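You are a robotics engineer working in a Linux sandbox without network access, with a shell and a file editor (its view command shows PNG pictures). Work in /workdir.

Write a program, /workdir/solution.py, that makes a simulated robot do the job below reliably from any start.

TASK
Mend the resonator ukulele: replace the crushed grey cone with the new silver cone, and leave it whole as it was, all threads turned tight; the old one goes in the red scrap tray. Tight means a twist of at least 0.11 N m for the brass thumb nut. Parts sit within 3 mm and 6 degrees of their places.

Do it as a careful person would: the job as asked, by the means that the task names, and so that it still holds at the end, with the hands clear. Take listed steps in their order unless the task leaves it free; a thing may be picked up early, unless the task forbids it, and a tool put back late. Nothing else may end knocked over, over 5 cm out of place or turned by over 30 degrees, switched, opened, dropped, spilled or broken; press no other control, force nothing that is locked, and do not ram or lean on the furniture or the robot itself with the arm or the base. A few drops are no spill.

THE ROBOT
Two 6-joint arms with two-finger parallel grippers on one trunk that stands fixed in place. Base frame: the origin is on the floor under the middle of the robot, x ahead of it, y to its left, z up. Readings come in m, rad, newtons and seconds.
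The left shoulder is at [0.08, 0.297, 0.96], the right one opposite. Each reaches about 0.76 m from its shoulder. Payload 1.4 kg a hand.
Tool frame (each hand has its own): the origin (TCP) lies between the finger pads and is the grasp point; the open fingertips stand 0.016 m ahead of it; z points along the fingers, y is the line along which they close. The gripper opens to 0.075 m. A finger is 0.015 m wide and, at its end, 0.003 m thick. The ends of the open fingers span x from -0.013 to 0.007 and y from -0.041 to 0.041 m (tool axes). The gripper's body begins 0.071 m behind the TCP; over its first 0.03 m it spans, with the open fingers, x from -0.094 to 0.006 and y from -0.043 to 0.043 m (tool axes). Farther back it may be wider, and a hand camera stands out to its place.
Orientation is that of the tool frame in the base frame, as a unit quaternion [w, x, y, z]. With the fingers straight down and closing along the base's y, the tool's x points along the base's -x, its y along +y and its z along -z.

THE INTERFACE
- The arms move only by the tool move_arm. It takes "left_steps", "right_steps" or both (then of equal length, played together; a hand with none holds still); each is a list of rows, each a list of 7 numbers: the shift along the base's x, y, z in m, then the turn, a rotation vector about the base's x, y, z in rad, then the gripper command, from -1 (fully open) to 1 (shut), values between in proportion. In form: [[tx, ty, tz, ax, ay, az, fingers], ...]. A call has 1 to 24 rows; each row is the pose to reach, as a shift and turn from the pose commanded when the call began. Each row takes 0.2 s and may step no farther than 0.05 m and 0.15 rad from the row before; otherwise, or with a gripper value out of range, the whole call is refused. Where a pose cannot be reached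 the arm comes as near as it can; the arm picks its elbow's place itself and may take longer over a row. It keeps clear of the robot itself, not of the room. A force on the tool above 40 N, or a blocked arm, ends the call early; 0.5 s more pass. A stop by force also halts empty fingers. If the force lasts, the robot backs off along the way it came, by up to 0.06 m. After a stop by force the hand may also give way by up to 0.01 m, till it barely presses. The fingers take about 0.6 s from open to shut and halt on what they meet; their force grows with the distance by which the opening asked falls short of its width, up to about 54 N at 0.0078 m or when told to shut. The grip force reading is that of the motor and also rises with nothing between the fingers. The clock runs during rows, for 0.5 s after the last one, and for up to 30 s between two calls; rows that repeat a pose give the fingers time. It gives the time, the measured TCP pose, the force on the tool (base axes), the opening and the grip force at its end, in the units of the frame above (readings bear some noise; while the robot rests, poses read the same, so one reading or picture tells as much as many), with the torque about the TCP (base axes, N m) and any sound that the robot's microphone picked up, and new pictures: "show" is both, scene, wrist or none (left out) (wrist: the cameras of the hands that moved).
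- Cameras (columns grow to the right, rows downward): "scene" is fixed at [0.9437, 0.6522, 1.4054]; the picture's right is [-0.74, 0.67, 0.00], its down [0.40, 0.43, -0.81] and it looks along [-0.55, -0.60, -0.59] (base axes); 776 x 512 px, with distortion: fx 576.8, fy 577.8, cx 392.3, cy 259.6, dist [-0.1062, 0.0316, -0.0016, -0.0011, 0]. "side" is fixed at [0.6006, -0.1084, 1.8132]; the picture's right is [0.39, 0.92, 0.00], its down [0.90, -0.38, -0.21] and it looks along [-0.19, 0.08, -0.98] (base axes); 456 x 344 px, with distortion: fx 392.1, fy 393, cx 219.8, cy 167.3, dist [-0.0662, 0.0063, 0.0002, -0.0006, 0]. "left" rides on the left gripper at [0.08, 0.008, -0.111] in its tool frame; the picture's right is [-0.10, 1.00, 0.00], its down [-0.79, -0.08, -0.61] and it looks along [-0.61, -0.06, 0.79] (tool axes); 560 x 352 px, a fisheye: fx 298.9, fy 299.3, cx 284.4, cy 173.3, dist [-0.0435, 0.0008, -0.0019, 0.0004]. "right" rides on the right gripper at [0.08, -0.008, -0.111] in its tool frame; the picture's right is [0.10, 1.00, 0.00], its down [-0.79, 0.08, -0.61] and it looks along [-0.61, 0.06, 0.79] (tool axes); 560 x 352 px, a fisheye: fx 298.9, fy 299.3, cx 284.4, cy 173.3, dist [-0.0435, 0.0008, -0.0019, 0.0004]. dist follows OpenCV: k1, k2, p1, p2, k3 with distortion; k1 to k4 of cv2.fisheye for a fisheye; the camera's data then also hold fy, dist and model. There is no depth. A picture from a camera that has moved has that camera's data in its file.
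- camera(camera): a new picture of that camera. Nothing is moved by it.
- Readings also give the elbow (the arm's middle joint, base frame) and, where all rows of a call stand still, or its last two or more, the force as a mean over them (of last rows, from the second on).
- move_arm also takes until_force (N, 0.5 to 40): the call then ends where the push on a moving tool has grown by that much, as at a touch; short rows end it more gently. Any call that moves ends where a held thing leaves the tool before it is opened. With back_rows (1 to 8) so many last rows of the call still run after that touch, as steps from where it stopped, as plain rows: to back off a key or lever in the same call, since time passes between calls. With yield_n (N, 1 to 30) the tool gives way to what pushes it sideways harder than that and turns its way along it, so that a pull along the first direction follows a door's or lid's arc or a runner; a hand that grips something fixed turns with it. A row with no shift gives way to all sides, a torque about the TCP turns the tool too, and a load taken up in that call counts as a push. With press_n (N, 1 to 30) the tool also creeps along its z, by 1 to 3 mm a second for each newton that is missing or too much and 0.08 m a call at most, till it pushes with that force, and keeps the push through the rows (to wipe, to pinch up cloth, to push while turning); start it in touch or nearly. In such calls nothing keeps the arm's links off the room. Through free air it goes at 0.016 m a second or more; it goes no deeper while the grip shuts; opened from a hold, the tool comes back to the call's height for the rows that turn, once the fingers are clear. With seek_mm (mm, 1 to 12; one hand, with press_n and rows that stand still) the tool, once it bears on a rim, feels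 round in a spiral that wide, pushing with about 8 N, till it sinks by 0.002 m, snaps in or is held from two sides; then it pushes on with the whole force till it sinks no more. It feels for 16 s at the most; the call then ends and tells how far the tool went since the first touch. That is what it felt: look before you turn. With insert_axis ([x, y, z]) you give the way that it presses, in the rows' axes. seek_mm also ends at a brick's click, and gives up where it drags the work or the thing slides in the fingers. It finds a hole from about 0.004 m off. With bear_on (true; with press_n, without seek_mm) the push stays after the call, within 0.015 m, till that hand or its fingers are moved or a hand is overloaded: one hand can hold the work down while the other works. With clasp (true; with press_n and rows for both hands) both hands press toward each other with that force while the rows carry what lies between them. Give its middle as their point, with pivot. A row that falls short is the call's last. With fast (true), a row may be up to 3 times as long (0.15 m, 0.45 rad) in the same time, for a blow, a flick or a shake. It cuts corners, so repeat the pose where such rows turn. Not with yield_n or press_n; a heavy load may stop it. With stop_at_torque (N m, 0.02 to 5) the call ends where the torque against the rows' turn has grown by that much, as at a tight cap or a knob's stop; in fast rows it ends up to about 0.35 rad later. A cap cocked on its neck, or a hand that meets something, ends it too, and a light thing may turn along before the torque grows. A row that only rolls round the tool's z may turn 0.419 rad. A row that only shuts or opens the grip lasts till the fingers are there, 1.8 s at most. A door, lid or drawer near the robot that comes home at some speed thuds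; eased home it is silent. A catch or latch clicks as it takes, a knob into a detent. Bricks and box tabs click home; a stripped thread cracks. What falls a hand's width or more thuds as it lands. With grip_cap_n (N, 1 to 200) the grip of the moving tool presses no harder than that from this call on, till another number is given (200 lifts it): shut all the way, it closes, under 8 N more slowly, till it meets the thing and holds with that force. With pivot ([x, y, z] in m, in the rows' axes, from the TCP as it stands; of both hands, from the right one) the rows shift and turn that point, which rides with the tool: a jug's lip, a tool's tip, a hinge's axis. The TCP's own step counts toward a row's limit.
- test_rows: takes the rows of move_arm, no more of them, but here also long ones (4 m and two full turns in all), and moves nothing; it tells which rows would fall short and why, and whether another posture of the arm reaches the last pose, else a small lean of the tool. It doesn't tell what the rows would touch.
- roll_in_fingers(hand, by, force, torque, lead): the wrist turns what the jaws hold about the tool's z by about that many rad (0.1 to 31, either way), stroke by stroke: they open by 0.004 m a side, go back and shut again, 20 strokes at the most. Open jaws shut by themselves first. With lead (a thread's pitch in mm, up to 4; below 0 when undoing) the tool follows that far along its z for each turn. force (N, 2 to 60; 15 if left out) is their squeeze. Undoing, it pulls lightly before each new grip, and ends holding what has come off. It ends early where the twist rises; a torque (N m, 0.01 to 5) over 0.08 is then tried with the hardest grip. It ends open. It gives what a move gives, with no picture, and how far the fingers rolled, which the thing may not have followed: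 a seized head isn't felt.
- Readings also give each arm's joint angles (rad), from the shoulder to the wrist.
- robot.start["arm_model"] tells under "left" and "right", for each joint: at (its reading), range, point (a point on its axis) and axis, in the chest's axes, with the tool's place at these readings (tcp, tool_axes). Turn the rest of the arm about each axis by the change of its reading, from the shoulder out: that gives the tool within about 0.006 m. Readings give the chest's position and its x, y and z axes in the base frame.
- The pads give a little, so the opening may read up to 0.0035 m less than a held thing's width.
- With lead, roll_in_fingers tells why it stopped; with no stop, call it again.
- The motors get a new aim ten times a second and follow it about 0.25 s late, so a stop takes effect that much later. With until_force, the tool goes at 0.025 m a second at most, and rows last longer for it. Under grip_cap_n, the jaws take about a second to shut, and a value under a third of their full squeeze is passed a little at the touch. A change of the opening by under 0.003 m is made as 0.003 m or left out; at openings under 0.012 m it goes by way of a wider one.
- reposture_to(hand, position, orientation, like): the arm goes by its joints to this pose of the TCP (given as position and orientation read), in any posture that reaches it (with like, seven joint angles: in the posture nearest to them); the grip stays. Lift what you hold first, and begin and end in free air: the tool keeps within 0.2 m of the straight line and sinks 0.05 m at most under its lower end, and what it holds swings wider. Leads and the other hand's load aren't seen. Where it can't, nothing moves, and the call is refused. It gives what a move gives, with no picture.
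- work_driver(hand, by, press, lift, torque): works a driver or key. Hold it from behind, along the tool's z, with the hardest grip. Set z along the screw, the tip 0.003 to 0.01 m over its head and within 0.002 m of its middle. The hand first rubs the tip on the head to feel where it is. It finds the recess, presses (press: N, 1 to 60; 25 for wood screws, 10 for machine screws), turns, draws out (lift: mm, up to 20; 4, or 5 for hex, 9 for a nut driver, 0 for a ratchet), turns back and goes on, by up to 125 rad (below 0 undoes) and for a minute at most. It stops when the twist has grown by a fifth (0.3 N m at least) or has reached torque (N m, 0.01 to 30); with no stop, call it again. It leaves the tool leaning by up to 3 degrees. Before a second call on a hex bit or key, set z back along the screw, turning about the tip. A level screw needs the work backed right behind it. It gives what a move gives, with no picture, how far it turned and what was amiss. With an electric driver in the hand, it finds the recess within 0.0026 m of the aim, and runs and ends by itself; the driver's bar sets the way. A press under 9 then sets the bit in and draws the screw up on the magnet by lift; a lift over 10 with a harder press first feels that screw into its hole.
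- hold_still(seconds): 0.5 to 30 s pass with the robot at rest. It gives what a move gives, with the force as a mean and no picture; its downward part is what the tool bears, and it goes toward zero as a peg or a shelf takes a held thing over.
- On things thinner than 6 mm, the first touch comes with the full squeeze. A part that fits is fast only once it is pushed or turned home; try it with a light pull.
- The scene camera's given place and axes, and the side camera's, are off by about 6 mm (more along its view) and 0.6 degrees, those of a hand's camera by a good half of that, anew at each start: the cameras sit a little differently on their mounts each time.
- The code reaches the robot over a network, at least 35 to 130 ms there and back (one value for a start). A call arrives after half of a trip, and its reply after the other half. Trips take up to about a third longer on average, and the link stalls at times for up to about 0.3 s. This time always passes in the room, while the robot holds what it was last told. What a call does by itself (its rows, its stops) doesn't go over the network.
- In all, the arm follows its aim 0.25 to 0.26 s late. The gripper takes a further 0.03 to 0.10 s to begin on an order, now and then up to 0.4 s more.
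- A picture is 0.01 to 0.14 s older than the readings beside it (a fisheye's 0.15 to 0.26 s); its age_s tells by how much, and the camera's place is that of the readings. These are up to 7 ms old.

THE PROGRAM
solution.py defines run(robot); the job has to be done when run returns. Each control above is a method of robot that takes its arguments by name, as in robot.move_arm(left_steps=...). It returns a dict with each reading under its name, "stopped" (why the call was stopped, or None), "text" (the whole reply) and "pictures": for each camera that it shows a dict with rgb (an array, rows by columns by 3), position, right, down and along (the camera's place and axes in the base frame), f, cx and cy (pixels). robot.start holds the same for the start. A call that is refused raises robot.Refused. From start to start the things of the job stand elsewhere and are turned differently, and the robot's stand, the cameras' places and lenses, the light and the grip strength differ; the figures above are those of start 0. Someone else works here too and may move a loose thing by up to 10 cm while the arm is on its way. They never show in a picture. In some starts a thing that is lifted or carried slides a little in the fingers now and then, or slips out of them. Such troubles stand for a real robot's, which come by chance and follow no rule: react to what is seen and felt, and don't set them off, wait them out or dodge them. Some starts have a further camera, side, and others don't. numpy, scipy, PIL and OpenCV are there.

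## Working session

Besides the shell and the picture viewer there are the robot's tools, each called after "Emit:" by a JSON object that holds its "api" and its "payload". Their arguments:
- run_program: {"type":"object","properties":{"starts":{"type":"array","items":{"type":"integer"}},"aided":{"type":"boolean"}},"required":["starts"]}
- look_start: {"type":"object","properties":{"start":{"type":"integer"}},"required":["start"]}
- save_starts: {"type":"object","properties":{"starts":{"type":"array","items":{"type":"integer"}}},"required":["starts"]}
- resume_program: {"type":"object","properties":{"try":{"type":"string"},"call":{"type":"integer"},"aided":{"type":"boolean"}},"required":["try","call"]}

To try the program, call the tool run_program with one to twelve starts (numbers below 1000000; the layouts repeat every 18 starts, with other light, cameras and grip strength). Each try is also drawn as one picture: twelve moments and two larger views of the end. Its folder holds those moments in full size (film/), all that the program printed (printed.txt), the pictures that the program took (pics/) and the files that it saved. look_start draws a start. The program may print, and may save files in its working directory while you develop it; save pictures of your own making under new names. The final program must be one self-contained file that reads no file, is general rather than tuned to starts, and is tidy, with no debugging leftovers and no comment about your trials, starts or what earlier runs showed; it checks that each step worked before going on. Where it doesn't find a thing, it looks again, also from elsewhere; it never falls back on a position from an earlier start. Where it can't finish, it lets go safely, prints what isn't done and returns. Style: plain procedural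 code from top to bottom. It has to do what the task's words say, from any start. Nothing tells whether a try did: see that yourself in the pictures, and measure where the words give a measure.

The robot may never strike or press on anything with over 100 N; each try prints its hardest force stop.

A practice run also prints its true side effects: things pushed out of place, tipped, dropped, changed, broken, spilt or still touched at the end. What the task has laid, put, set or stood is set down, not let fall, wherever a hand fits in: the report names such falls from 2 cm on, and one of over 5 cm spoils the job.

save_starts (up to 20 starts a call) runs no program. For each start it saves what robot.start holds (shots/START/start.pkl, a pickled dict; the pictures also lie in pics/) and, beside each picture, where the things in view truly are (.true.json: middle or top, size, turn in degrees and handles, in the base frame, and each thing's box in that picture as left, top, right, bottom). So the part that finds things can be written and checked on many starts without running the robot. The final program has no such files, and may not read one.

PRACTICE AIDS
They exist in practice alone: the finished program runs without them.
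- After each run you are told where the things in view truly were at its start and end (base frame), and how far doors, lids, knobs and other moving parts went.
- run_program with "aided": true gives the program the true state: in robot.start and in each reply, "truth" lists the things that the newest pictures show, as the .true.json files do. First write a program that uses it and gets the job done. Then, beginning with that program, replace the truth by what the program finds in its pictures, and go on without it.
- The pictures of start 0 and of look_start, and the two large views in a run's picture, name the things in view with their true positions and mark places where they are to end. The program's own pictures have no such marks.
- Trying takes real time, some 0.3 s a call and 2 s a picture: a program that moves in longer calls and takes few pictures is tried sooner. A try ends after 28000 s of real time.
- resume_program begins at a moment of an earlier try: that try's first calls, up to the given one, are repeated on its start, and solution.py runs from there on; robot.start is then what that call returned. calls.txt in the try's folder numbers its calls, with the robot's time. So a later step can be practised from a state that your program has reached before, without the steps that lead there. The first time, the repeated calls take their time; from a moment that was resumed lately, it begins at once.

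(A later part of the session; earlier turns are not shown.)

```bash
cd /workdir && cat src/h_carry.py
```

```text
# ---------------------------------------------------------------- taking and putting

def holds(arm):
    return arm.load is not None and arm.opening <= arm.load.shut < arm.gap - 1.2 * MM


def measure_load(arm):
    """Renew how the load sits in the fingers, where it may have slid; whether the newest picture told that."""
    part, tool = arm.load, true_pose(arm)
    if not holds(arm):
        raise Trouble(f'the {part.name} slipped from the fingers')
    view = hand_view(arm, hide_fingers=not is_nut(part))
    if is_nut(part):  # too small for a picture to tell how far off it is, so its height is kept
        rise, lean, guesses = 0.05 * MM, 0.5, [arm.held @ level(0, y * MM, 0) for y in (0, -4, 4)]
    else:
        rise, lean = min(2 * MM, part.radius / 20), 2
        guesses = [level(*TIP) @ twist(np.r_[x * MM, 0, z * MM, 0, pitch * DEG, 0]) @ level(*-TIP) @ arm.held
                   for pitch in (0, -7, 7, -15, 15) for z in (0, 4) for x in (0, -4, 4)]
    spread = np.array([0.5 * MM, 2 * MM, rise, lean * DEG, 0.5 * DEG, 0.7 * DEG])
    found = best_of(fit(view, part.outline, tool @ guess, spread) for guess in guesses)
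    note('held', part.name, round(found.share, 2), found.hits, pose=found.pose, was=tool @ arm.held)
    if found.share > 0.45:
        arm.held = inv(tool) @ found.pose
    part.pose = tool @ arm.held
    return found.share > 0.45


def hover(job, arm, part, heading, tilt):
    """Bring the open fingers a little over a part and see afresh where it is."""
    arm.opening = part.width + 12 * MM
    tool = level(*part.pose[:3, 2] * 25 * MM) @ grip_pose(part, heading, tilt)
    near = norm((aimed_pose(arm) - tool)[:2, 3]) < 12 * MM
    (move if near else travel)(arm, tool, look=True)
    if not sight(job, arm, job.body if part.seated else part):
        raise Trouble(f'the {part.name} is no longer where it was')


def draw_clear(job, arm):
    """Slide the load away from what lies against it, bearing down so that a rag caught on its rim stays on the mat.

    Where the room for that is short, the stroke begins nearer to the rag. Gives the shift that the load has made.
    """
    part, tool, heights = arm.load, aimed_pose(arm), height_map(job, arm.load)
    offsets = np.stack([MAP_X, MAP_Y], -1)[job.clutter] - part.pose[:2, 3]
    near = offsets[norm(offsets, axis=1) < part.radius + 0.04]
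    if len(near) < 10:
        return np.eye(4)
    away, rim = -np.r_[np.median(near, 0), 0] / norm(np.median(near, 0)), apply(part.pose, part.hull[0])
    taken = (heights > TABLE) & (MAP_X > BEAM_FRONT + 2 * CELL) & ~footprint(rim, CELL)
    for room in (0.04, 0.03, 0.02, 0.01):
        end = level(*away * room)
        if not (taken & footprint(apply(end, rim))).any() and clears(arm, end @ tool, part.width, heights, 0):
            break
    start, sink = level(*away * (room - 0.04)) @ tool, 1.5 * MM
    note('draw clear', len(near), away.round(2), room)
    if room < 0.04:
        follow(arm, [raised(pose, 6 * MM) for pose in (tool, tool, start, start)])
    for gone in np.array([0, 0, 0, 0, 8, 16, 24, 32, 40, 44]) * MM:
        move(arm, level(*away * gone - UP * sink) @ start, 4 * MM)
        sink = min(7 * MM, sink + np.clip((4 - upthrust(arm)) * 0.3, -1.5, 1.2) * MM)
    return end


def pick(job, arm, part, heading, tilt, sunk=0.0):
    """Take a part, which may have sunk below its seat; lift it clear, and check that it came and came alone."""
    yaw = yaw_of(part.pose)
    hover(job, arm, part, heading, tilt)
    part.pose = raised(part.pose, -sunk)
    if part.period:
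        heading += wrap(yaw_of(part.pose) - yaw)
    tool = grip_pose(part, heading, tilt)
    settle(arm, tool)
    for _ in range(3):
        if upthrust(arm) > 3:
            follow(arm, [raised(aimed_pose(arm), 1.5 * MM)] * 3)
            note('eased', arm.reply[arm.side + '_ft_force'], pose=true_pose(arm), was=tool)
    set_fingers(arm, part.shut)
    arm.load, arm.held, arm.came_from = part, inv(true_pose(arm)) @ squared_to(part, heading), tool
    arm.held[1, 3] = 0
    note('shut', part.name, arm.gap, arm.reply[arm.side + '_finger_force'], pose=true_pose(arm), was=tool)
    if not holds(arm):
        arm.load = None
        raise Trouble(f'the fingers missed the {part.name}')
    was_seated, was_astray = part.seated, part.astray
    part.seated = part.astray = False
    if part is job.new_cone and part.pose[2, 3] < TABLE + 15 * MM:
        tool = arm.came_from = draw_clear(job, arm) @ tool
    move(arm, raised(tool, sunk + 2 * part.depth + 5 * MM if was_seated else 15 * MM), 6 * MM, look=True)
    truth(part.name)
    if was_seated and holds(arm):
        sight(job, arm, job.body)
        note('lifted', pose=part.pose, was=job.body.pose @ part.seat)
        if (inv(job.body.pose @ part.seat) @ part.pose)[2, 3] < part.depth + 2 * MM:
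            move(arm, tool, 6 * MM)
            arm.load, part.seated = None, True
            raise Trouble(f'the {part.name} is not free')
    measure_load(arm)
    under_beam = BEAM_FRONT + part.radius + 8 * MM - part.pose[0, 3]
    if under_beam > 0:
        move(arm, level(under_beam, 0, 0) @ aimed_pose(arm), 0.01)
    if was_astray:
        move(arm, at_cruise(aimed_pose(arm)), 0.01)
        move(arm, pinch_pose(apply(aimed_pose(arm), TIP), heading, tilt))


def first_placing(job, arm, goals, keyed=False):
    """The first of the goals at which the hand can put its load, turned as suits it."""
    heights = height_map(job, arm.load)
    for spare in (1, 0.5, 0):
        for goal in goals:
            turned = placing(arm, arm.load, arm.held, goal, keyed, heights, spare)
            if turned is not None:
                return turned
    raise Trouble(f'there is no place in reach for the {arm.load.name}')


def has_moved(job, arm, base):
    """Look past the load, from one side and the other, for a thing that it hides; whether that has been moved."""
    was, tool, shoulder = base.pose, at_cruise(aimed_pose(arm)), level(*arm.pivots[0])
    for turn in np.array([12, -12, 22, -22]) * DEG * (1 if arm.side == 'left' else -1):
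        travel(arm, shoulder @ level(0, 0, 0, turn) @ inv(shoulder) @ tool, look=True)
        if sight(job, arm, base, 0.13):
            return norm((base.pose - was)[:2, 3]) > 8 * MM or abs(wrap(yaw_of(base.pose) - yaw_of(was))) > 3 * DEG
    raise Trouble(f'the {base.name} is no longer where it was')


def bring_over(job, arm, base, seat, keyed=False):
    """Carry the load to just over its seat in the body or the tray; gives the seat, turned as suits the hand."""
    part = arm.load
    for _ in range(3):
        turned = inv(base.pose) @ first_placing(job, arm, [base.pose @ seat], keyed)
        travel(arm, at_cruise(base.pose @ turned @ inv(arm.held)), look=True)
        measured = measure_load(arm)
        if sight(job, arm, base) or not has_moved(job, arm, base):
            break
    else:
        raise Trouble(f'the {base.name} does not stay where it is')
    move(arm, at_cruise(base.pose @ turned @ inv(arm.held)))
    move(arm, raised(base.pose @ turned, part.depth + max(part.depth + 4 * MM, 12 * MM)) @ inv(arm.held), look=True)
    measured |= measure_load(arm)
    if not sight(job, arm, base) and base is job.body:
        raise Trouble('the body is no longer where it was')
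    if not measured and base is job.body and not is_nut(part):
        raise Trouble(f'the {part.name} sits badly in the fingers')
    return turned


def over_seat(job, arm, seat, height, aside):
    """The tool's pose with the load level over its seat; for a nut or out of reach, with the load as it hangs."""
    goal, now = job.body.pose @ seat @ level(aside, 0, height), true_pose(arm)
    tool = goal @ inv(arm.held)
    return tool if not aside and in_reach(arm, tool, 0) else level(*(goal - now @ arm.held)[:3, 3]) @ now


def off_seat(job, arm, seat):
    """How the load lies off its seat in the newest picture, as a pose in the seat's frame."""
    if arm.load.outline is not CONE:  # the well's edge would be taken for the cone's
        measure_load(arm)
    sight(job, arm, job.body)
    off = inv(job.body.pose @ seat) @ true_pose(arm) @ arm.held
    note('OFF', arm.reply[arm.side + '_ft_force'], pose=off)
    return off


def gauge_nut(job, arm, seat):
    """Rest the nut beside the middle of its stud's top, which tells how far from the camera it is; whether it did."""
    for _ in range(6):
        if upthrust(arm) < 2.3:
            move(arm, raised(aimed_pose(arm), -1.5 * MM), look=True)
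    off, line = off_seat(job, arm, seat), (arm.mount - arm.held)[:3, 3]
    miss = arm.load.depth - off[2, 3]
    if abs(miss) > 4.5 * MM or abs(off[0, 3]) < 1.5 * MM:
        return False
    arm.held = level(*line * miss / (true_pose(arm)[2, :3] @ line)) @ arm.held
    return True


def stir(arm, goal, off, track):
    """Bearing lightly on a rim, feel round the goal in shrinking circles, wide enough for the joints' play."""
    force, depth = upthrust(arm), arm.load.depth
    sink = depth / 3 + max(0, off[2, 3] - depth) if force < 1.5 else max(2.5 - force, -10) * 0.4 * MM
    centre = goal @ level(*-0.7 * off[:2, 3], 0, -yaw_of(off) * bool(arm.load.period)) @ inv(goal) @ aimed_pose(arm)
    sizes = np.interp(range(21), [0, 2, 6, 19, 20], [0.4, 1, 1, 0.15, 0]) * (1, 1, 0.6)[track % 3] * MM
    angles, along = 1.05 * np.arange(21) + 2.4 * track, rot(UP * heading_of(centre))
    steps = np.c_[4 * sizes * np.sin(angles), 6 * sizes * np.cos(angles), -np.minimum(sink, np.arange(1, 22) * MM / 2)]
    follow(arm, [level(*along @ step) @ centre for step in steps], look=True)


def drops_in(job, arm, seat):
    """Stir the load till it drops onto its stud or pin or into its well, and press it down; whether it is home."""
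    part, off = arm.load, off_seat(job, arm, seat)
    caught, near = part.depth - 3 * MM if part.period else part.depth / 2, min(part.depth, 6 * MM)
    for track in range(9):
        if off[2, 3] > caught and norm(off[:2, 3]) < 7 * MM:
            stir(arm, job.body.pose @ seat, off, track)
            off = off_seat(job, arm, seat)
    if off[2, 3] > caught or norm(off[:2, 3]) > near:
        return False
    move(arm, raised(true_pose(arm), -off[2, 3] - 3 * MM), 6 * MM, look=True)
    off = off_seat(job, arm, seat)
    truth(part.name)
    return holds(arm) and -part.depth < off[2, 3] < near / 2 and norm(off[:2, 3]) < near


def press_home(job, arm, seat):
    """Lower the load by sight into its seat; where it does not go in, lift it and begin again."""
    part, aside = arm.load, 3 * MM * is_nut(arm.load)
    for _ in range(5):
        for rise in (7, 4, 2.5, -5 if part.period else -3.5):
            off_seat(job, arm, seat)
            nudge(arm, over_seat(job, arm, seat, part.depth + rise * MM, aside), look=True)
        if (not aside or gauge_nut(job, arm, seat)) and drops_in(job, arm, seat):
            return
        move(arm, raised(true_pose(arm), part.depth + 12 * MM - off_seat(job, arm, seat)[2, 3]), 3 * MM, look=True)
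        measure_load(arm)
    raise Trouble(f'the {part.name} does not go into its seat')


def release(arm):
    """Open the fingers, rise a little, and take a picture."""
    part = arm.load
    part.pose = true_pose(arm) @ arm.held
    set_fingers(arm, part.width + 12 * MM)
    arm.load = None
    move(arm, raised(aimed_pose(arm), 35 * MM), 0.015, look=True)
    truth(part.name)


def lower_onto(arm, goal):
    tool = goal @ inv(arm.held)
    follow(arm, [raised(tool, rise * MM) for rise in (20, 8, 2, -2, -4)])
    if upthrust(arm) > 8:
        follow(arm, [true_pose(arm)] * 2)
    release(arm)


def set_aside(job, arm, spot=None):
    """Put the load on a free place on the table."""
    part = arm.load
    if spot is None:
        spot = first_placing(job, arm, free_spots(job, arm, part))
    travel(arm, raised(spot, 45 * MM) @ inv(arm.held), look=True)
    measure_load(arm)
    check_spot(job, arm, part, spot)
    lower_onto(arm, spot)
    if not sight(job, arm, part):
        raise gone_astray(part, 'does not lie where it was put')


def fetch(job, arm, part, goals, keyed=False, tilts=TILTS):
    """Find a part and take it with a grip that suits one of the goals."""
    thing = job.body if part.seated else part
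    try:
        grip = choose_grip(job, arm, part, goals(), keyed, tilts)
        locate(job, arm, thing, wrap(grip.heading - bearing(arm, part.pose[:3, 3])), min(grip.tilt, 25 * DEG))
    except Trouble:
        locate(job, arm, thing)
    job.clutter &= ~footprint(apply(thing.pose, thing.hull[0]), 20 * MM)
    grip = choose_grip(job, arm, part, goals(), keyed, tilts)
    pick(job, arm, part, grip.heading, grip.tilt)


def let_go(job, arm):
    """Leave a hand empty and clear of the work, with whatever it held set down."""
    for _ in range(3):
        if holds(arm):
            with suppress(Trouble):
                set_aside(job, arm)
    if holds(arm):
        with suppress(Trouble):
            travel(arm, at_cruise(arm.came_from))
            move(arm, arm.came_from, 0.01, until_force=15)
    if arm.load:
        arm.load.pose, arm.load.astray = true_pose(arm) @ arm.held, True
    arm.load = None
    set_fingers(arm, min(0.075, arm.gap + 10 * MM), grip_cap_n=200)
    park(arm)
```

```bash
cd /workdir && cat src/a_geom.py src/b_parts.py src/c_vision.py
```

```text
from contextlib import suppress
from types import SimpleNamespace

import cv2
import numpy as np
from numpy.linalg import inv, norm
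from scipy.ndimage import map_coordinates
from scipy.optimize import least_squares
from scipy.spatial.transform import Rotation

MM = 0.001
DEG = np.pi / 180
UP = np.array([0.0, 0.0, 1.0])


class Trouble(Exception):
    """A step could not be done."""


# ---------------------------------------------------------------- poses and cameras

def rigid(turn=np.eye(3), place=(0, 0, 0)):
    pose = np.eye(4)
    pose[:3, :3], pose[:3, 3] = turn, place
    return pose


def rot(vector):
    return cv2.Rodrigues(np.array(vector, float))[0]


def rotvec(turn):
    return Rotation.from_matrix(turn).as_rotvec()


def twist(x):
    return rigid(rot(x[3:6]), x[:3])


def untwist(pose):
    return np.r_[pose[:3, 3], rotvec(pose[:3, :3])]


def level(x, y, z, yaw=0.0):
    return rigid(rot(UP * yaw), (x, y, z))


def raised(pose, height):
    return level(0, 0, height) @ pose


def apply(pose, points):
    return np.asarray(points, float) @ pose[:3, :3].T + pose[:3, 3]


def yaw_of(pose):
    return np.arctan2(pose[1, 0] - pose[0, 1], pose[0, 0] + pose[1, 1])


def levelled(pose):
    return level(*pose[:3, 3], yaw_of(pose))


def wrap(angle):
    return (angle + np.pi) % (2 * np.pi) - np.pi


def squared_up(axes):
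    u, _, v = np.linalg.svd(axes)
    return u @ v


def camera_pose(picture):
    return rigid(squared_up(np.c_[picture['right'], picture['down'], picture['along']]), picture['position'])


def project(view, points):
    """Pixels of points given in the world."""
    lens, k = view.lens, view.lens['dist']
    x, y, z = np.moveaxis((points - view.pose[:3, 3]) @ view.pose[:3, :3], -1, 0)
    if lens['model'] == 'fisheye':
        r = np.hypot(x, y) + 1e-12
        t = np.minimum(np.arctan2(r, z), 1.6)
        s = t * np.polyval([k[3], k[2], k[1], k[0], 1], t * t) / r
        u, v = x * s, y * s
    else:
        x, y = x / np.maximum(z, MM), y / np.maximum(z, MM)
        r2 = np.minimum(x * x + y * y, 1.5)
        s = np.polyval([k[4], k[1], k[0], 1], r2)
        u = x * s + 2 * k[2] * x * y + k[3] * (r2 + 2 * x * x)
        v = y * s + 2 * k[3] * x * y + k[2] * (r2 + 2 * y * y)
    return np.stack([lens['f'] * u + lens['cx'], lens['fy'] * v + lens['cy']], -1)


# ---------------------------------------------------------------- the parts' shapes
# An outline is rows of: point, direction along it, colour layer, the sign of that layer's rise outward,
# and from where the edge shows (1: from outside only, -1: from inside only, 0: from everywhere).

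LIGHT, GREEN, YELLOW, TEAL, BRASS = range(5)
TABLE = 0.740
DECK = TABLE + 58 * MM


def ring(x, y, z, radius, count, layer, sign, arc=(0, 360)):
    a = np.interp(np.arange(count) + 0.5, [0, count], arc) * DEG
    cos, sin, one = np.cos(a), np.sin(a), np.ones(count)
    return np.c_[(x + radius * cos) * MM, (y + radius * sin) * MM, z * MM * one, -sin, cos, 0 * one,
                 layer * one, sign * one, 0 * one]


def stroke(start, end, count, layer, sign):
    start, step = np.array(start, float), np.subtract(end, start)
    points = start + step * ((np.arange(count) + 0.5) / count)[:, None]
    return np.c_[points * MM, np.tile([*(step / norm(step)), layer, sign, 0], (count, 1))]


def prism(top, depth):
    """The silhouette of an upright wall that reaches depth millimetres down from the outline top."""
    return np.vstack([top + [0, 0, 0, 0, 0, 0, 0, 0, -1], top + [0, 0, -depth * MM, 0, 0, 0, 0, 0, 1]])


def box(x, y, z, spacing, layer, sign):
    corners = np.array([(x, -y, z), (x, y, z), (-x, y, z), (-x, -y, z), (x, -y, z)])
    return np.vstack([stroke(a, b, max(2, int(norm(b - a) / spacing)), layer, sign)
                      for a, b in zip(corners, corners[1:])])


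def plate_dots():
    dots = []
    for radius, height, phase, size in ((64, 4.3, 0, 3.6), (52, 7.0, 7.5, 2.8), (41, 9.5, 0, 2.1)):
        for angle in (np.arange(24) * 15 + phase) * DEG:
            x, y = radius * np.cos(angle), radius * np.sin(angle)
            if abs(x) > 12 or radius > 60:
                dots.append(ring(x, y, 0, size, 6, LIGHT, 1))
                dots[-1][:, 2] = height * MM - 0.225 * (norm(dots[-1][:, :2], axis=1) - radius * MM)
    return np.vstack(dots)


def lying_nut():
    """The silhouette of a nut on its side, its axis along y."""
    upper = ring(0, 0, 4.5, 7.6, 12, BRASS, -1, (0, 180))[:, [0, 2, 1, 3, 5, 4, 6, 7, 8]]
    lower = upper * [1, 1, -1, 1, 1, -1, 1, 1, 1]
    upper[:, 8], lower[:, 8] = -1, 1
    half = np.vstack([upper, lower, stroke((7.6, -4.5, 0), (7.6, 4.5, 0), 6, BRASS, -1)])
    half[:, 2] += 7.6 * MM
    return np.vstack([half, half * [-1, -1, 1, -1, -1, 1, 1, 1, 1]])


def finger_outline(gap):
    """The fingers' edges as the hand's camera sees them, in the tool's frame."""
    edges = []
    for side in (1, -1):
        for start, end, count in (((-9.6, 0, 12), (-33.0, 1.0, -15), 14), ((6, 6.4, -4), (6, 3.3, 13), 8),
                                  ((6, 17.7, -35), (6, 7.7, -11), 12), ((2, 0, 16), (-4, 0, 16), 3),
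                                  ((6, 1.7, 16), (6, 0.7, 16), 1)):
            ends = [(x, side * (gap / MM / 2 + y), z) for x, y, z in (start, end)]
            edges.append(stroke(*ends, count, LIGHT, side))
    return np.vstack(edges)


def finger_blocks(gap):
    """Convex blocks that hold the fingers and the front of the gripper, in the tool's frame."""
    tip = [(6, 0, 16), (6, 3, 16), (-6, 0, 16), (-6, 3, 16), (6, 0, -8), (6, 7, -8), (-27, 0, -8), (-27, 7, -8)]
    root = tip[4:] + [(6, 0, -55), (6, 26, -55), (-68, 0, -55), (-68, 26, -55)]
    blocks = [(np.array(block) * MM + [0, gap / 2, 0]) * [1, side, 1] for block in (tip, root) for side in (1, -1)]
    return blocks + [np.array([(x, y, z) for x in (6, -94) for y in (-60, 0, 60) for z in (-56, -100)]) * MM]


def mound(radius, top_radius, height):
    """Two rings of points that enclose a round part."""
    return ring(0, 0, 0, radius, 24, 0, 0)[:, :3], ring(0, 0, height, top_radius, 24, 0, 0)[:, :3]


# The body's frame is on its deck, in the middle of the well, x toward the neck; the seated plate shares it.
STUDS = [(85 * np.cos(a * DEG), 85 * np.sin(a * DEG)) for a in (180, 50, -50)]
SOUND_HOLES = np.vstack([ring(130, y, 0.2, 11, 24, LIGHT, 1) for y in (38, -38)])
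RIM = np.vstack([ring(0, 0, -1, 99.3, 48, TEAL, -1, (55, 305)), ring(102, 0, -1, 71.1, 12, TEAL, -1, (15, 95)),
                 ring(102, 0, -1, 71.1, 12, TEAL, -1, (-95, -15))])
SIDES = prism(RIM, 56)
OPEN_BODY = np.vstack([SOUND_HOLES, SIDES[:len(RIM)], ring(0, 0, 0, 76.6, 96, TEAL, 1)])
BODY_HULL = (np.vstack([RIM[:, :3] - UP * 57 * MM, [173 * MM, 0, -58 * MM]]), RIM[:, :3] + UP * 11 * MM)

# A loose part's frame is in the middle of its underside; the plate's strap and the bridge's saddle run along y.
PLATE_RIMS = np.vstack([ring(0, 0, 1.7, 94.3, 72, GREEN, 1), ring(0, 0, 11.4, 27.7, 24, LIGHT, 1)])
PLATE = np.vstack([plate_dots(), PLATE_RIMS, stroke((10, -20, 28), (10, 20, 28), 12, LIGHT, -1),
                   stroke((-10, 20, 28), (-10, -20, 28), 12, LIGHT, -1),
                   *[ring(x, y, 1.7, 2.9, 10, LIGHT, 0) for x, y in STUDS]])
COVERED_BODY = np.vstack([PLATE, SOUND_HOLES])
NUT = np.vstack([prism(ring(0, 0, 8.8, 7.6, 32, BRASS, -1), 8.7), ring(0, 0, 9, 2.7, 12, LIGHT, 1)])
LYING_NUT = lying_nut()
BRIDGE_DISC = prism(ring(0, 0, 7.7, 22, 48, LIGHT, 1), 7.4)
BRIDGE = np.vstack([BRIDGE_DISC, box(1.9, 19, 16, 2, LIGHT, -1)])
HUB = ring(0, 0, 31, 11.8, 32, LIGHT, 0)
CONE = np.vstack([ring(0, 0, 0.5, 75.4, 96, GREEN, 1), ring(0, 0, 0.5, 70, 48, LIGHT, 0), HUB])
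CRUSHED_CONE = np.vstack([ring(0, 0, 0.5, 75.4, 96, GREEN, 0), HUB])
TRAY = prism(box(97.5, 97.5, 28, 6, GREEN, 1), 27)
TRAY_HULL = tuple(box(99, 99, z, 6, 0, 0)[:, :3] for z in (0, 28))


# ---------------------------------------------------------------- finding outlines in pictures

def make_view(picture, pose):
    """A picture split into colour contrasts, with the camera's pose and the pixels that may be used."""
    rgb = cv2.GaussianBlur(picture['rgb'].astype(np.float32), (0, 0), 0.6)
    r, g, b = np.moveaxis(rgb, -1, 0)
    layers = np.stack([(r + g + b) / 3, g - r, (r + g) / 2 - b, b - r, 120 * (r + g - 2 * b) / (r + g + 30)])
    scale = cv2.GaussianBlur(layers[LIGHT], (0, 0), 2) + 30
    return SimpleNamespace(lens=picture, pose=pose, rgb=rgb, layers=layers, scale=scale,
                           clear=np.ones(r.shape, np.float32))


def hide(view, points, margin=3):
    """Leave out the part of the picture that a convex thing covers."""
    hull = cv2.convexHull(np.clip(project(view, points), -2000, 2000).round().astype(np.int32))
    cv2.fillConvexPoly(view.clear, hull, 0)
    cv2.polylines(view.clear, [hull], True, 0, 2 * margin)


def sample(image, pixels):
    return map_coordinates(image, [pixels[..., 1], pixels[..., 0]], order=1)


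def showing(view, shape, pose):
    """Which points of an outline show from the side on which the camera is."""
    toward = apply(inv(pose), view.pose[:3, 3]) - shape[:, :3]
    return shape[:, 8] * (toward[:, 0] * shape[:, 4] - toward[:, 1] * shape[:, 3]) >= 0


def top_down(view, images, middle, half, cell):
    """Images laid flat on the level plane through middle; rows run along y, columns along x."""
    steps = np.arange(-half, half + 1) * cell
    x, y = np.meshgrid(middle[0] + steps, middle[1] + steps)
    pixels = project(view, np.stack([x, y, np.full_like(x, middle[2])], -1)).astype(np.float32)
    return [cv2.remap(image, pixels[..., 0], pixels[..., 1], cv2.INTER_LINEAR) for image in images]


def search(view, shape, guess, reach, turns, cell=MM, count=1):
    """Slide an outline over the plane of its guessed pose, with each of some turns: the best (score, pose) pairs."""
    eye = view.pose[:3, 3]
    plane = apply(guess, shape[:, :3])[:, 2].mean()
    size = int(1.3 * norm(shape[:, :2], axis=1).max() / cell) + 12
    span = int(reach / cell) + 1
    middle = np.r_[guess[:2, 3], plane]
    clear, scale, *layers = top_down(view, [view.clear, view.scale, *view.layers], middle, size + span, cell)
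    clear = cv2.erode(clear, np.ones((5, 5)))
    slopes = {}
    for layer in np.unique(shape[:, 6]).astype(int):
        flat = cv2.GaussianBlur(layers[layer], (0, 0), 1.0)
        slope = (cv2.Sobel(flat, -1, 1, 0) + 1j * cv2.Sobel(flat, -1, 0, 1)) / np.maximum(scale, 1)
        slopes[layer] = clear * slope / (abs(slope) + 0.15)
    best, best_turn = np.full((2 * span + 1,) * 2, -1.0), np.zeros((2 * span + 1,) * 2, int)
    for k, turn in enumerate(turns):
        pose = guess @ rigid(rot(turn))
        points, along = apply(pose, shape[:, :3]), shape[:, 3:6] @ pose[:3, :3].T
        shown = showing(view, shape, pose)
        points = eye + (points - eye) * ((plane - eye[2]) / (points[:, 2] - eye[2]))[:, None]
        column, row = np.clip(((points - middle)[:, :2] / cell).round().astype(int) + size, 0, 2 * size).T
        outward = along[:, 1] - 1j * along[:, 0]
        score = 0
        for layer, slope in slopes.items():
            for signed in (True, False):
                chosen = shown & (shape[:, 6] == layer) & ((shape[:, 7] != 0) == signed)
                if chosen.any():
                    stencil = np.zeros((2 * size + 1,) * 2, complex)
                    np.add.at(stencil, (row[chosen], column[chosen]),
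                              (outward * shape[:, 7] if signed else outward ** 2)[chosen])
                    field = slope if signed else slope ** 2 / (abs(slope) + 1e-9)
                    for part in (np.real, np.imag):
                        score = score + cv2.matchTemplate(np.float32(part(field)), np.float32(part(stencil)),
                                                          cv2.TM_CCORR) / shown.sum()
        best_turn[score > best] = k
        best = np.maximum(best, score)
    found = []
    for _ in range(count):
        row, column = np.unravel_index(best.argmax(), best.shape)
        shift = level((column - span) * cell, (row - span) * cell, 0)
        found.append((best[row, column], shift @ guess @ rigid(rot(turns[best_turn[row, column]]))))
        cv2.circle(best, (int(column), int(row)), 5, -1, -1)
    return found


def find_edges(view, shape, pose, width):
    """Across each point of an outline, the strongest fitting edge within width pixels."""
    points = apply(pose, shape[:, :3])
    pixels = project(view, points)
    along = project(view, points + 0.1 * MM * shape[:, 3:6] @ pose[:3, :3].T) - pixels
    across = np.c_[-along[:, 1], along[:, 0]] / (norm(along, axis=1)[:, None] + 1e-12)
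    steps = np.arange(-width - 1, width + 1.01, 0.25)
    track = pixels[:, None] + across[:, None] * steps[:, None]
    profile = np.zeros(track.shape[:2])
    for layer in np.unique(shape[:, 6]).astype(int):
        profile[shape[:, 6] == layer] = sample(view.layers[layer], track[shape[:, 6] == layer])
    rise = profile[:, 8:] - profile[:, :-8]
    rise = np.where(shape[:, 7:8] == 0, abs(rise), rise * shape[:, 7:8])
    peak, each = rise.argmax(1), np.arange(len(shape))
    inner = np.clip(peak, 1, rise.shape[1] - 2)
    a, b, c = rise[each, inner - 1], rise[each, inner], rise[each, inner + 1]
    offset = steps[4:-4][inner] + 0.25 * np.clip(0.5 * (a - c) / (a - 2 * b + c - 1e-9), -1, 1)
    visible = (sample(view.clear, track[:, [0, len(steps) // 2, -1]]) > 0.99).all(1) & showing(view, shape, pose)
    strong = visible & (peak == inner) & (b > 0.045 * sample(view.scale, pixels))
    return pixels + across * offset[:, None], across, visible, strong


def fit(view, shape, start, spread, widths=(5, 3, 2, 2), guess=None):
    """Fit an outline's pose to the edges in a view, near guess as far as spread says.

    Gives the pose, its doubt, how many of the outline's points lie on an edge, and their share of the visible ones.
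    """
    guess = start if guess is None else guess
    x = untwist(inv(guess) @ start) / spread

    def misses(x):
        return ((project(view, apply(guess @ twist(x * spread), shape[:, :3])) - edge) * across).sum(1)[strong]

    for width in widths:
        edge, across, visible, strong = find_edges(view, shape, guess @ twist(x * spread), width)
        for _ in range(4):
            miss = misses(x)
            slope = np.stack([(misses(x + 1e-3 * step) - miss) / 1e-3 for step in np.eye(6)], 1)
            weight = 2 / (1 + (miss / (0.25 * width)) ** 2)
            doubt = inv(slope.T * weight @ slope + np.eye(6))
            x = x - doubt @ (slope.T @ (weight * miss) + x)
    hits = int((abs(misses(x)) < 1).sum())
    return SimpleNamespace(pose=guess @ twist(x * spread), doubt=np.sqrt(np.diag(doubt)) * spread,
                           hits=hits, share=hits / max(16, visible.sum()))


def best_of(fits):
    """The first of some fits, unless a later one is clearly better; the rest is left untried after a very good one."""
    best = None
    for found in fits:
        if best is None or found.hits > 1.12 * best.hits + 2:
            best = found
        if best.share > 0.85:
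            break
    return best


def freedom(slide, rise, slant, turn):
    """Spread of a fit: millimetres along and above the thing's plane, degrees of slant and turn."""
    return np.array([slide * MM, slide * MM, rise * MM, slant * DEG, slant * DEG, turn * DEG])
```

```bash
cd /workdir && cat src/d_arm.py src/e_move.py src/g_room.py
```

```text
# ---------------------------------------------------------------- the arms: read pose and true pose

JOINTS = [0, 1, 3, 4, 5, 6]


def make_arm(robot, side):
    start, model = robot.start, robot.start['arm_model'][side]
    chest = rigid(squared_up(np.array(start['chest axes']).T), start['chest position'])
    axes = np.array(model['axis'])[JOINTS] @ chest[:3, :3].T
    arm = SimpleNamespace(robot=robot, side=side, axes=axes / norm(axes, axis=1)[:, None],
                          pivots=apply(chest, np.array(model['point'])[JOINTS]),
                          zero=np.array(model['at'])[JOINTS], limits=np.array(model['range'])[JOINTS],
                          tool=chest @ rigid(squared_up(np.array(model['tool_axes']).T), model['tcp']),
                          errors=np.zeros(len(ERROR_SPREAD)), opening=0.075, load=None, held=None, ready=False)
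    take_reading(arm, start)
    arm.aim = arm.read
    arm.mount = arm.given_mount = inv(arm.read) @ camera_pose(start['pictures'][side])
    return arm


def take_reading(arm, reply):
    w, x, y, z = reply[arm.side + '_orientation']
    arm.reply = reply
    arm.read = rigid(Rotation.from_quat([x, y, z, w]).as_matrix(), reply[arm.side + '_position'])
    arm.angles = np.array(reply[arm.side + '_joint angles'])[JOINTS]
    arm.gap = reply[arm.side + '_finger_gap']


def chain(arm, angles):
    """The tool's pose, and the joints' axes and pivots, at these joint angles."""
    pose, axes, pivots = np.eye(4), np.zeros((6, 3)), np.zeros((6, 3))
    for j in range(6):
        axes[j], pivots[j] = pose[:3, :3] @ arm.axes[j], apply(pose, arm.pivots[j])
        turn = rot(arm.axes[j] * (angles[j] - arm.zero[j]))
        pose = pose @ rigid(turn, arm.pivots[j] - turn @ arm.pivots[j])
    return pose @ arm.tool, axes, pivots


def joint_angles(arm, pose, seed=None):
    """Joint angles that give a read pose, elbow up; None beyond the arm's reach."""
    if seed is None:
        wrist = apply(pose, [-0.044, 0, -0.2]) - arm.pivots[0]
        bearing = np.arctan2(wrist[1], wrist[0])
        roll = wrap(np.arctan2(-pose[0, 1], pose[1, 1]) - bearing)
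        seed = [bearing * arm.axes[0, 2], 0.7, 1.3, 1.0, np.pi / 2, roll * np.sign(arm.axes[5, 2])]
    angles = np.array(seed, float)
    for _ in range(25):
        tool, axes, pivots = chain(arm, angles)
        miss = np.r_[pose[:3, 3] - tool[:3, 3], 0.2 * cv2.Rodrigues(pose[:3, :3] @ tool[:3, :3].T)[0].ravel()]
        if norm(miss) < 0.02 * MM:
            return angles
        slope = np.r_[np.cross(axes, tool[:3, 3] - pivots).T, 0.2 * axes.T]
        step = np.linalg.solve(slope.T @ slope + 1e-6 * np.eye(6), slope.T @ miss)
        angles += step * min(1, 0.4 / abs(step).max())
        angles[2] = max(angles[2], 0.3)
    return None


# Errors of an arm: six joint offsets, the sag of three joints under the arm's weight, and a height.
ERROR_SPREAD = np.array([0.01, 0.03, 0.03, 0.03, 0.03, 0.04, 0.03, 0.03, 0.05, 0.004])


def correction(arm, angles, errors):
    """What takes the read pose to the true one at these joint angles."""
    tool, axes, pivots = chain(arm, angles)
    lever = (axes * np.cross(apply(tool, [-0.044, 0, -0.15]) - pivots, -UP)).sum(1)
    offsets = errors[:6] + np.r_[0, errors[6:9], 0, 0] * lever
    return level(0, 0, errors[9]) @ chain(arm, angles + offsets)[0] @ inv(tool)


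def true_pose(arm):
    return correction(arm, arm.angles, arm.errors) @ arm.read


def to_read(arm, pose, seed=None):
    """The read pose and the joint angles at which the tool truly has this pose; None, None if there are none."""
    read = pose if seed is None else inv(correction(arm, seed, arm.errors)) @ pose
    for _ in range(2):
        seed = joint_angles(arm, read, seed)
        if seed is None:
            return None, None
        read = inv(correction(arm, seed, arm.errors)) @ pose
    return read, seed


def hand_pose(point, heading, tilt, pinch=(0, 0, 0)):
    """The tool's pose with its point pinch at point, the fingers leaning toward heading by tilt."""
    turn = rot(UP * heading) @ rot([0, -tilt, 0]) @ np.diag([-1.0, 1.0, -1.0])
    return rigid(turn, point - turn @ np.array(pinch, float))


def calibrate_mount(arm, picture):
    """Find the hand camera's place from the fingers in its picture."""
    view, outline = make_view(picture, arm.given_mount), finger_outline(arm.gap)
    sight = arm.given_mount[:3, 2]
    found = max((fit(view, outline, rigid(place=sight * depth * MM), freedom(10, 10, 0.3, 0.3),
                     (16, 10, 6, 4, 2, 2), np.eye(4)) for depth in (-8, 0, 8)), key=lambda found: found.share)
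    return inv(found.pose) @ arm.given_mount, found.share


def hand_view(arm, hide_fingers=True):
    """The newest picture of the hand's camera."""
    tool = true_pose(arm)
    view = make_view(arm.reply['pictures'][arm.side], tool @ arm.mount)
    for block in finger_blocks(arm.gap) if hide_fingers else ():
        hide(view, apply(tool, block))
    return view


def calibrate_arm(arm, sightings):
    """Fit the arm's errors to sightings of the level body: joint angles, read pose, its pose from the tool, doubt."""
    def misses(x):
        body, rows = level(x[0], x[1], DECK, x[2]), [x[3:]]
        for angles, read, seen, doubt in sightings:
            off = untwist(inv(body) @ correction(arm, angles, x[3:] * ERROR_SPREAD) @ read @ seen)
            rows.append(off / np.hypot(freedom(0.6, 0.4, 0.15, 0.15), 2 * doubt))
        return np.concatenate(rows)

    first = sightings[0][1] @ sightings[0][2]
    result = least_squares(misses, np.r_[first[:2, 3], yaw_of(first), arm.errors / ERROR_SPREAD],
                           loss='soft_l1', f_scale=2, x_scale='jac')
    arm.errors = result.x[3:] * ERROR_SPREAD
    return level(*result.x[:2], DECK, result.x[2]), np.sqrt(np.mean(result.fun ** 2))


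# ---------------------------------------------------------------- moving

CRUISE = DECK + 72 * MM
TIP = np.array([0, 0, 16 * MM])
BEAM_FRONT, BEAM_TOP = 0.172, 0.865


def bearing(arm, point):
    x, y = point[:2] - arm.pivots[0, :2]
    return np.arctan2(y, x)


def heading_of(tool):
    return np.arctan2(-tool[0, 1], tool[1, 1])


def pinch_pose(point, heading, tilt):
    """The tool's pose for gripping what stands over point, with the fingertips' lowest corner at its height."""
    x = 6 * MM * min(tilt / 0.9, 1)
    return hand_pose(point + UP * (6 * MM - abs(x)) * abs(np.sin(tilt)), heading, tilt, TIP + [x, 0, 0])


def at_cruise(tool):
    return raised(tool, max(0, CRUISE - apply(tool, TIP)[2]))


def in_reach(arm, tool, spare=1):
    """Whether the arm gets there, for a plan with something to spare, and its camera keeps off its shoulder."""
    from_base = [norm(pose[:2, 3] - arm.pivots[0, :2]) for pose in (tool, tool @ arm.mount)]
    if from_base[0] > 0.75 or from_base[1] < 0.1 + 0.01 * spare:
        return False
    angles, margin = to_read(arm, tool)[1], 0.01 + 0.06 * spare
    return angles is not None and angles[2] > 0.33 + 0.36 * spare and \
        (angles > arm.limits[:, 0] + margin).all() and (angles < arm.limits[:, 1] - margin).all()


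def play(arm, reads, openings, **options):
    """Run one call's rows, which go through these read poses at these finger openings."""
    rows = [[*(read[:3, 3] - arm.aim[:3, 3]).tolist(), *rotvec(read[:3, :3] @ arm.aim[:3, :3].T).tolist(),
             float(1 - opening / 0.0375)] for read, opening in zip(reads, openings)]
    take_reading(arm, arm.robot.move_arm(**{arm.side + '_steps': rows}, **options))
    arm.opening, arm.aim = openings[-1], reads[-1]
    stopped, off = arm.reply['stopped'], untwist(inv(arm.aim) @ arm.read)
    off = max(norm(off[:3]), 0.15 * norm(off[3:]))
    if stopped or off > (4 if 'out of reach' in arm.reply['text'] else 20) * MM:
        arm.aim = arm.read
    if stopped and 'stop_at_torque' not in options or not stopped and off > 20 * MM:
        raise Trouble(stopped or 'the arm did not get where it was sent')


def follow(arm, poses, openings=None, look=False, **options):
    """Go through true poses, a row for each or as many as the rows' limits ask; with look, take a picture there."""
    pace = 3 if options.get('fast') else 1
    reads, gaps, angles = [arm.aim], [], arm.angles
    for pose, opening in zip(poses, openings or [arm.opening] * len(poses)):
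        solved = to_read(arm, pose, angles)[1]
        angles = angles if solved is None else solved
        read, last = inv(correction(arm, angles, arm.errors)) @ pose, reads[-1]
        shift, spin = read[:3, 3] - last[:3, 3], rotvec(read[:3, :3] @ last[:3, :3].T)
        count = int(max(norm(shift) / 0.048, norm(spin) / 0.148) / pace) + 1
        reads += [rigid(rot(spin * k) @ last[:3, :3], last[:3, 3] + shift * k)
                  for k in np.linspace(0, 1, count + 1)[1:]]
        gaps += [opening] * count
    reads, gaps = reads[1:] + reads[-1:] * 2 * look, gaps + gaps[-1:] * 2 * look
    while len(reads) > 24:
        play(arm, reads[:20], gaps[:20], **options)
        reads, gaps = reads[20:], gaps[20:]
    play(arm, reads, gaps, **options, **({'show': 'wrist'} if look else {}))


def aimed_pose(arm):
    return correction(arm, arm.angles, arm.errors) @ arm.aim


def sweep_round(arm, start, end, step=0.04):
    """Poses from start to end that swing round the arm's base and turn the hand through its forward heading."""
    ends = []
    for tool in (start, end):
        angle, heading = bearing(arm, tool[:3, 3]), heading_of(tool)
        ends.append([norm(tool[:2, 3] - arm.pivots[0, :2]), angle, tool[2, 3], wrap(heading - angle),
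                     *rotvec(tool[:3, :3] @ hand_pose(UP, heading, 0)[:3, :3].T) @ rot(UP * heading)])
    change = np.subtract(ends[1], ends[0])
    length = norm([change[0], change[1] * max(ends[0][0], ends[1][0]), change[2]])
    count = int(max(length / step, norm([change[1] + change[3], *change[4:6]]) / 0.135, abs(change[3]) / 0.2)) + 1
    poses = []
    for radius, angle, z, swing, *lean in np.linspace(*ends, count + 1)[1:]:
        place = [*arm.pivots[0, :2] + radius * np.array([np.cos(angle), np.sin(angle)]), z]
        poses.append(rigid(rot(UP * (angle + swing)) @ rot(lean) @ np.diag([-1.0, 1.0, -1.0]), place))
    return poses


def move(arm, tool, step=0.03, **options):
    follow(arm, sweep_round(arm, aimed_pose(arm), tool, step), **options)


def travel(arm, tool, **options):
    """Go to a pose by way of a height at which the hand and its load clear everything on the table."""
    start = aimed_pose(arm)
    inward = -rot(UP * bearing(arm, start[:3, 3]))[:, 0]
    tops = [level(*inward * 0.01 * k) @ at_cruise(start) for k in range(6)]
    stops = [start, next((top for top in tops if in_reach(arm, top, 0)), tops[0]), at_cruise(tool), tool]
    poses = [pose for leg in zip(stops, stops[1:]) if not np.allclose(*leg, atol=2 * MM)
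             for pose in sweep_round(arm, *leg)]
    follow(arm, poses or [tool], **options)


def nudge(arm, tool, look=False):
    """Go to a nearby pose, making up for how far the joints' friction holds the hand off its aim."""
    follow(arm, [tool @ inv(true_pose(arm)) @ aimed_pose(arm)] * (2 - look), look=look)


def upthrust(arm):
    return arm.reply[arm.side + '_ft_force'][2]


def settle(arm, tool):
    """Go down to a pose, or as far as the fingertips get without pressing on what they meet."""
    move(arm, tool, 0.015)
    if upthrust(arm) > 3:
        tool = raised(tool, true_pose(arm)[2, 3] - tool[2, 3] + 1.5 * MM)
    nudge(arm, tool)


def set_fingers(arm, opening, **options):
    play(arm, [arm.aim] * 3, [opening] * 3, **options)


def park(arm):
    side = 1 if arm.side == 'left' else -1
    arm.opening = 0.075
    travel(arm, hand_pose(np.array([0.26, 0.45 * side, 0.95]), 0.6 * side, 10 * DEG))


# ---------------------------------------------------------------- free room on the table, and choosing grips

CELL, HALF, MAP_MIDDLE = 4 * MM, 150, np.array([0.45, 0.1, TABLE])
MAP_X, MAP_Y = np.meshgrid(*(MAP_MIDDLE[k] + np.arange(-HALF, HALF + 1) * CELL for k in (0, 1)))
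TILTS = np.array([10, 15, 5, 0, 20, 25, 30, 35, 40, 44, 48, 52, 56, 60]) * DEG
SWINGS = np.array([0, -20, 20, -40, 40, -60, 60, -75, 75, -90, 90]) * DEG


def cells(points):
    return np.clip(((points[:, :2] - MAP_MIDDLE[:2]) / CELL).round().astype(np.int32) + HALF, 0, 2 * HALF)


def footprint(points, margin=0.0):
    """The map's cells under a convex thing, and those within margin of it."""
    outside = np.ones(MAP_X.shape, np.uint8)
    cv2.fillConvexPoly(outside, cv2.convexHull(cells(points)), 0)
    return room_in(outside) <= margin


def room_in(free):
    return cv2.distanceTransform(np.uint8(free), cv2.DIST_L2, cv2.DIST_MASK_PRECISE) * CELL


def tint_of(view):
    r, g, b = np.moveaxis(np.log(cv2.GaussianBlur(view.rgb, (0, 0), 1.0) + 10), -1, 0)
    return np.stack([g - r, g - b], -1)


def mat_in(job, view):
    """The map's cells that a view shows, and those in which it shows the green mat."""
    green = np.float32(norm(tint_of(view) - job.tint, axis=-1) < 0.1)
    shown, green = top_down(view, [view.clear, green], MAP_MIDDLE, HALF, CELL)
    shown = (shown > 0.99) & (np.hypot(MAP_X - view.pose[0, 3], MAP_Y - view.pose[1, 3]) < 0.6)
    return shown, shown & (green > 0.6)


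def map_table(job, views):
    """Note where the mat is bare, where it is bare but for tape, and where other things lie on it."""
    tints = np.vstack([tint_of(view)[view.clear > 0] for view in views])
    job.tint = np.median(tints[(abs(tints - (0.25, 0.2)) < (0.18, 0.22)).all(1) & (tints.sum(1) > 0.22)], 0)
    shown, green = np.any([mat_in(job, hide_others(job, view, None, TABLE)) for view in views], 0)
    job.mat = cv2.medianBlur(np.uint8(green | job.mat & ~shown), 3) > 0
    job.flat = room_in(room_in(~job.mat) <= 14 * MM) > 14 * MM
    wide = room_in(job.flat) > 12 * MM
    table = footprint(np.c_[MAP_X[wide], MAP_Y[wide]])
    job.clutter = table & ~job.flat
    job.flat |= np.roll(job.flat, -12, axis=1) & ~table  # the plate may stand a little over the front edge
    for thing in loose_things(job):
        job.clutter &= ~footprint(apply(thing.pose, thing.hull[0]), 20 * MM)


def height_map(job, part):
    """How high the things other than a part stand over each cell of the map."""
    heights = np.where(MAP_X < BEAM_FRONT, BEAM_TOP, TABLE + 35 * MM * job.clutter)
    for other in (job.body, job.tray, *job.parts):
        if other is not part and other.pose is not None:
            foot, top = (apply(other.pose, points) for points in other.hull)
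            for points, z in ((foot, (foot[:, 2].mean() + top[:, 2].max()) / 2), (top, top[:, 2].max())):
                heights = np.maximum(heights, z * footprint(points))
    if not job.plate.seated:
        heights[footprint(apply(job.body.pose, job.new_cone.hull[0]))] = DECK
    return cv2.dilate(heights, np.ones((3, 3)))


def free_spots(job, arm, part):
    """Places on the table where a part can wait, the best first."""
    free = (job.flat if part is job.plate else job.mat) & (MAP_X > BEAM_FRONT + 15 * MM)
    taken = [(thing, thing.pose) for thing in loose_things(job) if thing is not part]
    if part is not job.plate and job.kept is not None:
        taken.append((job.plate, job.kept))
    for thing, pose in taken:
        free &= ~footprint(apply(pose, thing.hull[0]), 8 * MM)
    room = room_in(free) - part.radius
    far = np.hypot(MAP_X - arm.pivots[0, 0], MAP_Y - arm.pivots[0, 1])
    way = np.hypot(MAP_X - part.pose[0, 3], MAP_Y - part.pose[1, 3])
    cost = 0.2 * way + np.maximum(0, far - 0.46) + np.maximum(0, 0.3 - far) - 2 * np.minimum(room, 0.02)
    cost -= 0.6 * np.minimum(room_in(~footprint(apply(job.body.pose, job.body.hull[0]))), 0.075)
    least = 0 if part is job.plate else 8 * MM
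    cost[(room <= least) | (far > 0.69)] = np.inf
    spots = []
    while len(spots) < 60 and np.isfinite(cost.min()):
        best = np.unravel_index(cost.argmin(), cost.shape)
        spots.append(level(MAP_X[best], MAP_Y[best], TABLE))
        cost[np.hypot(MAP_X - MAP_X[best], MAP_Y - MAP_Y[best]) < 15 * MM] = np.inf
    return spots


def check_spot(job, arm, part, spot):
    """Make sure by the newest picture that nothing has been put on a place since the map was made."""
    view = hide_others(job, hand_view(arm), None, TABLE)
    shown, green = mat_in(job, view)
    area = footprint(apply(spot, part.hull[0]), 0 if part is job.plate else 8 * MM)
    shown &= area & (room_in(job.mat) > CELL)
    note('spot', part.name, shown.sum(), 'of', area.sum(), 'green', (shown & green).sum())
    if (shown & ~green).sum() > 0.2 * area.sum():
        job.mat[area] = job.flat[area] = False
        raise Trouble(f'the place for the {part.name} is taken')


def clears(arm, tool, gap, heights, spare=1):
    """Whether the hand above its fingertips, and its camera, stay over the heights."""
    gripper = np.array([(x, y, -56) for x in (6, -44, -94) for y in (-45, 0, 45)]) * MM
    camera = apply(arm.mount, np.array([(x, y, 0) for x in (-20, 0, 20) for y in (-20, 20)]) * MM)
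    levels = 9 if apply(tool, TIP)[2] < TABLE + 0.02 else 2  # down on the table, a wall may meet a finger's middle
    fingers = [np.linspace(block[:4], block[4:], levels).reshape(-1, 3) for block in finger_blocks(gap)[2:4]]
    points = apply(tool, np.vstack([*fingers, gripper, camera]))
    column, row = cells(points).T
    return (points[:, 2] > heights[row, column] + 5 * MM * spare).all()


def in_view(arm, tool, heights, spare):
    """Whether nothing stands between the hand's camera and its fingertips."""
    line = np.linspace(apply(tool, TIP), (tool @ arm.mount)[:3, 3], 12)[3:]
    column, row = cells(line).T
    return (line[:, 2] > heights[row, column] + (24 * spare - 12) * MM).all()


def usable(arm, tool, part, heights, spare=1):
    if part.radius < 0.03 and apply(tool, TIP)[2] < TABLE + 0.02 and not in_view(arm, tool, heights, spare):
        return False
    return clears(arm, tool, part.width + 12 * MM, heights, spare) and \
        in_reach(arm, tool, spare) and in_reach(arm, at_cruise(tool), spare)


def askew(part, pose):
    """A pose that is meant for a part lying level, leaning as the part truly does."""
    return part.pose @ inv(levelled(part.pose)) @ pose


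def grip_pose(part, heading, tilt):
    return askew(part, pinch_pose(part.pose[:3, 3] + UP * part.grip, heading, tilt))


def squared_to(part, heading):
    """A part's pose once fingers with this heading have shut on it: its y axis lies along them."""
    yaw = heading + np.pi / 2
    if part.period and abs(wrap(yaw - yaw_of(part.pose))) > np.pi / 2:
        yaw += np.pi
    return askew(part, level(*part.pose[:3, 3], yaw))


def placing(arm, part, held, goal, keyed, heights, spare=1):
    """The goal, turned as suits the arm unless it is keyed; None if the hand cannot put the part there."""
    ahead = bearing(arm, goal[:3, 3]) - heading_of(goal @ inv(held))
    for turn in np.arange(0, 6, part.period) if keyed else ahead + SWINGS:
        turned = goal @ level(0, 0, 0, turn)
        if usable(arm, turned @ inv(held), part, heights, spare):
            return turned
    return None


def choose_grip(job, arm, part, goals, keyed=False, tilts=TILTS):
    """The heading and tilt with which a part can be both taken and put at the first goal that allows any."""
    heights, ahead = height_map(job, part), bearing(arm, part.pose[:3, 3])
    swings = wrap(yaw_of(part.pose) - ahead + np.array([-np.pi, np.pi]) / 2) if part.period else SWINGS
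    for spare in (1, 0.5, 0):
        grips = []
        for tilt in tilts:
            for heading in ahead + np.array(sorted(swings, key=abs)):
                if usable(arm, grip_pose(part, heading, tilt), part, heights, spare):
                    grips.append((heading, tilt, inv(grip_pose(part, heading, tilt)) @ squared_to(part, heading)))
                    if not part.period:
                        break
        for goal in goals:
            for heading, tilt, held in grips:
                if placing(arm, part, held, goal, keyed, heights, spare) is not None:
                    note('grip', arm.side, part.name, 'swing', round(wrap(heading - ahead) / DEG), 'tilt', round(tilt / DEG), 'spare', spare, pose=goal)
                    return SimpleNamespace(heading=heading, tilt=tilt, goal=goal, spare=spare)
    raise Trouble(f'the {part.name} cannot be taken where it is to go')
```

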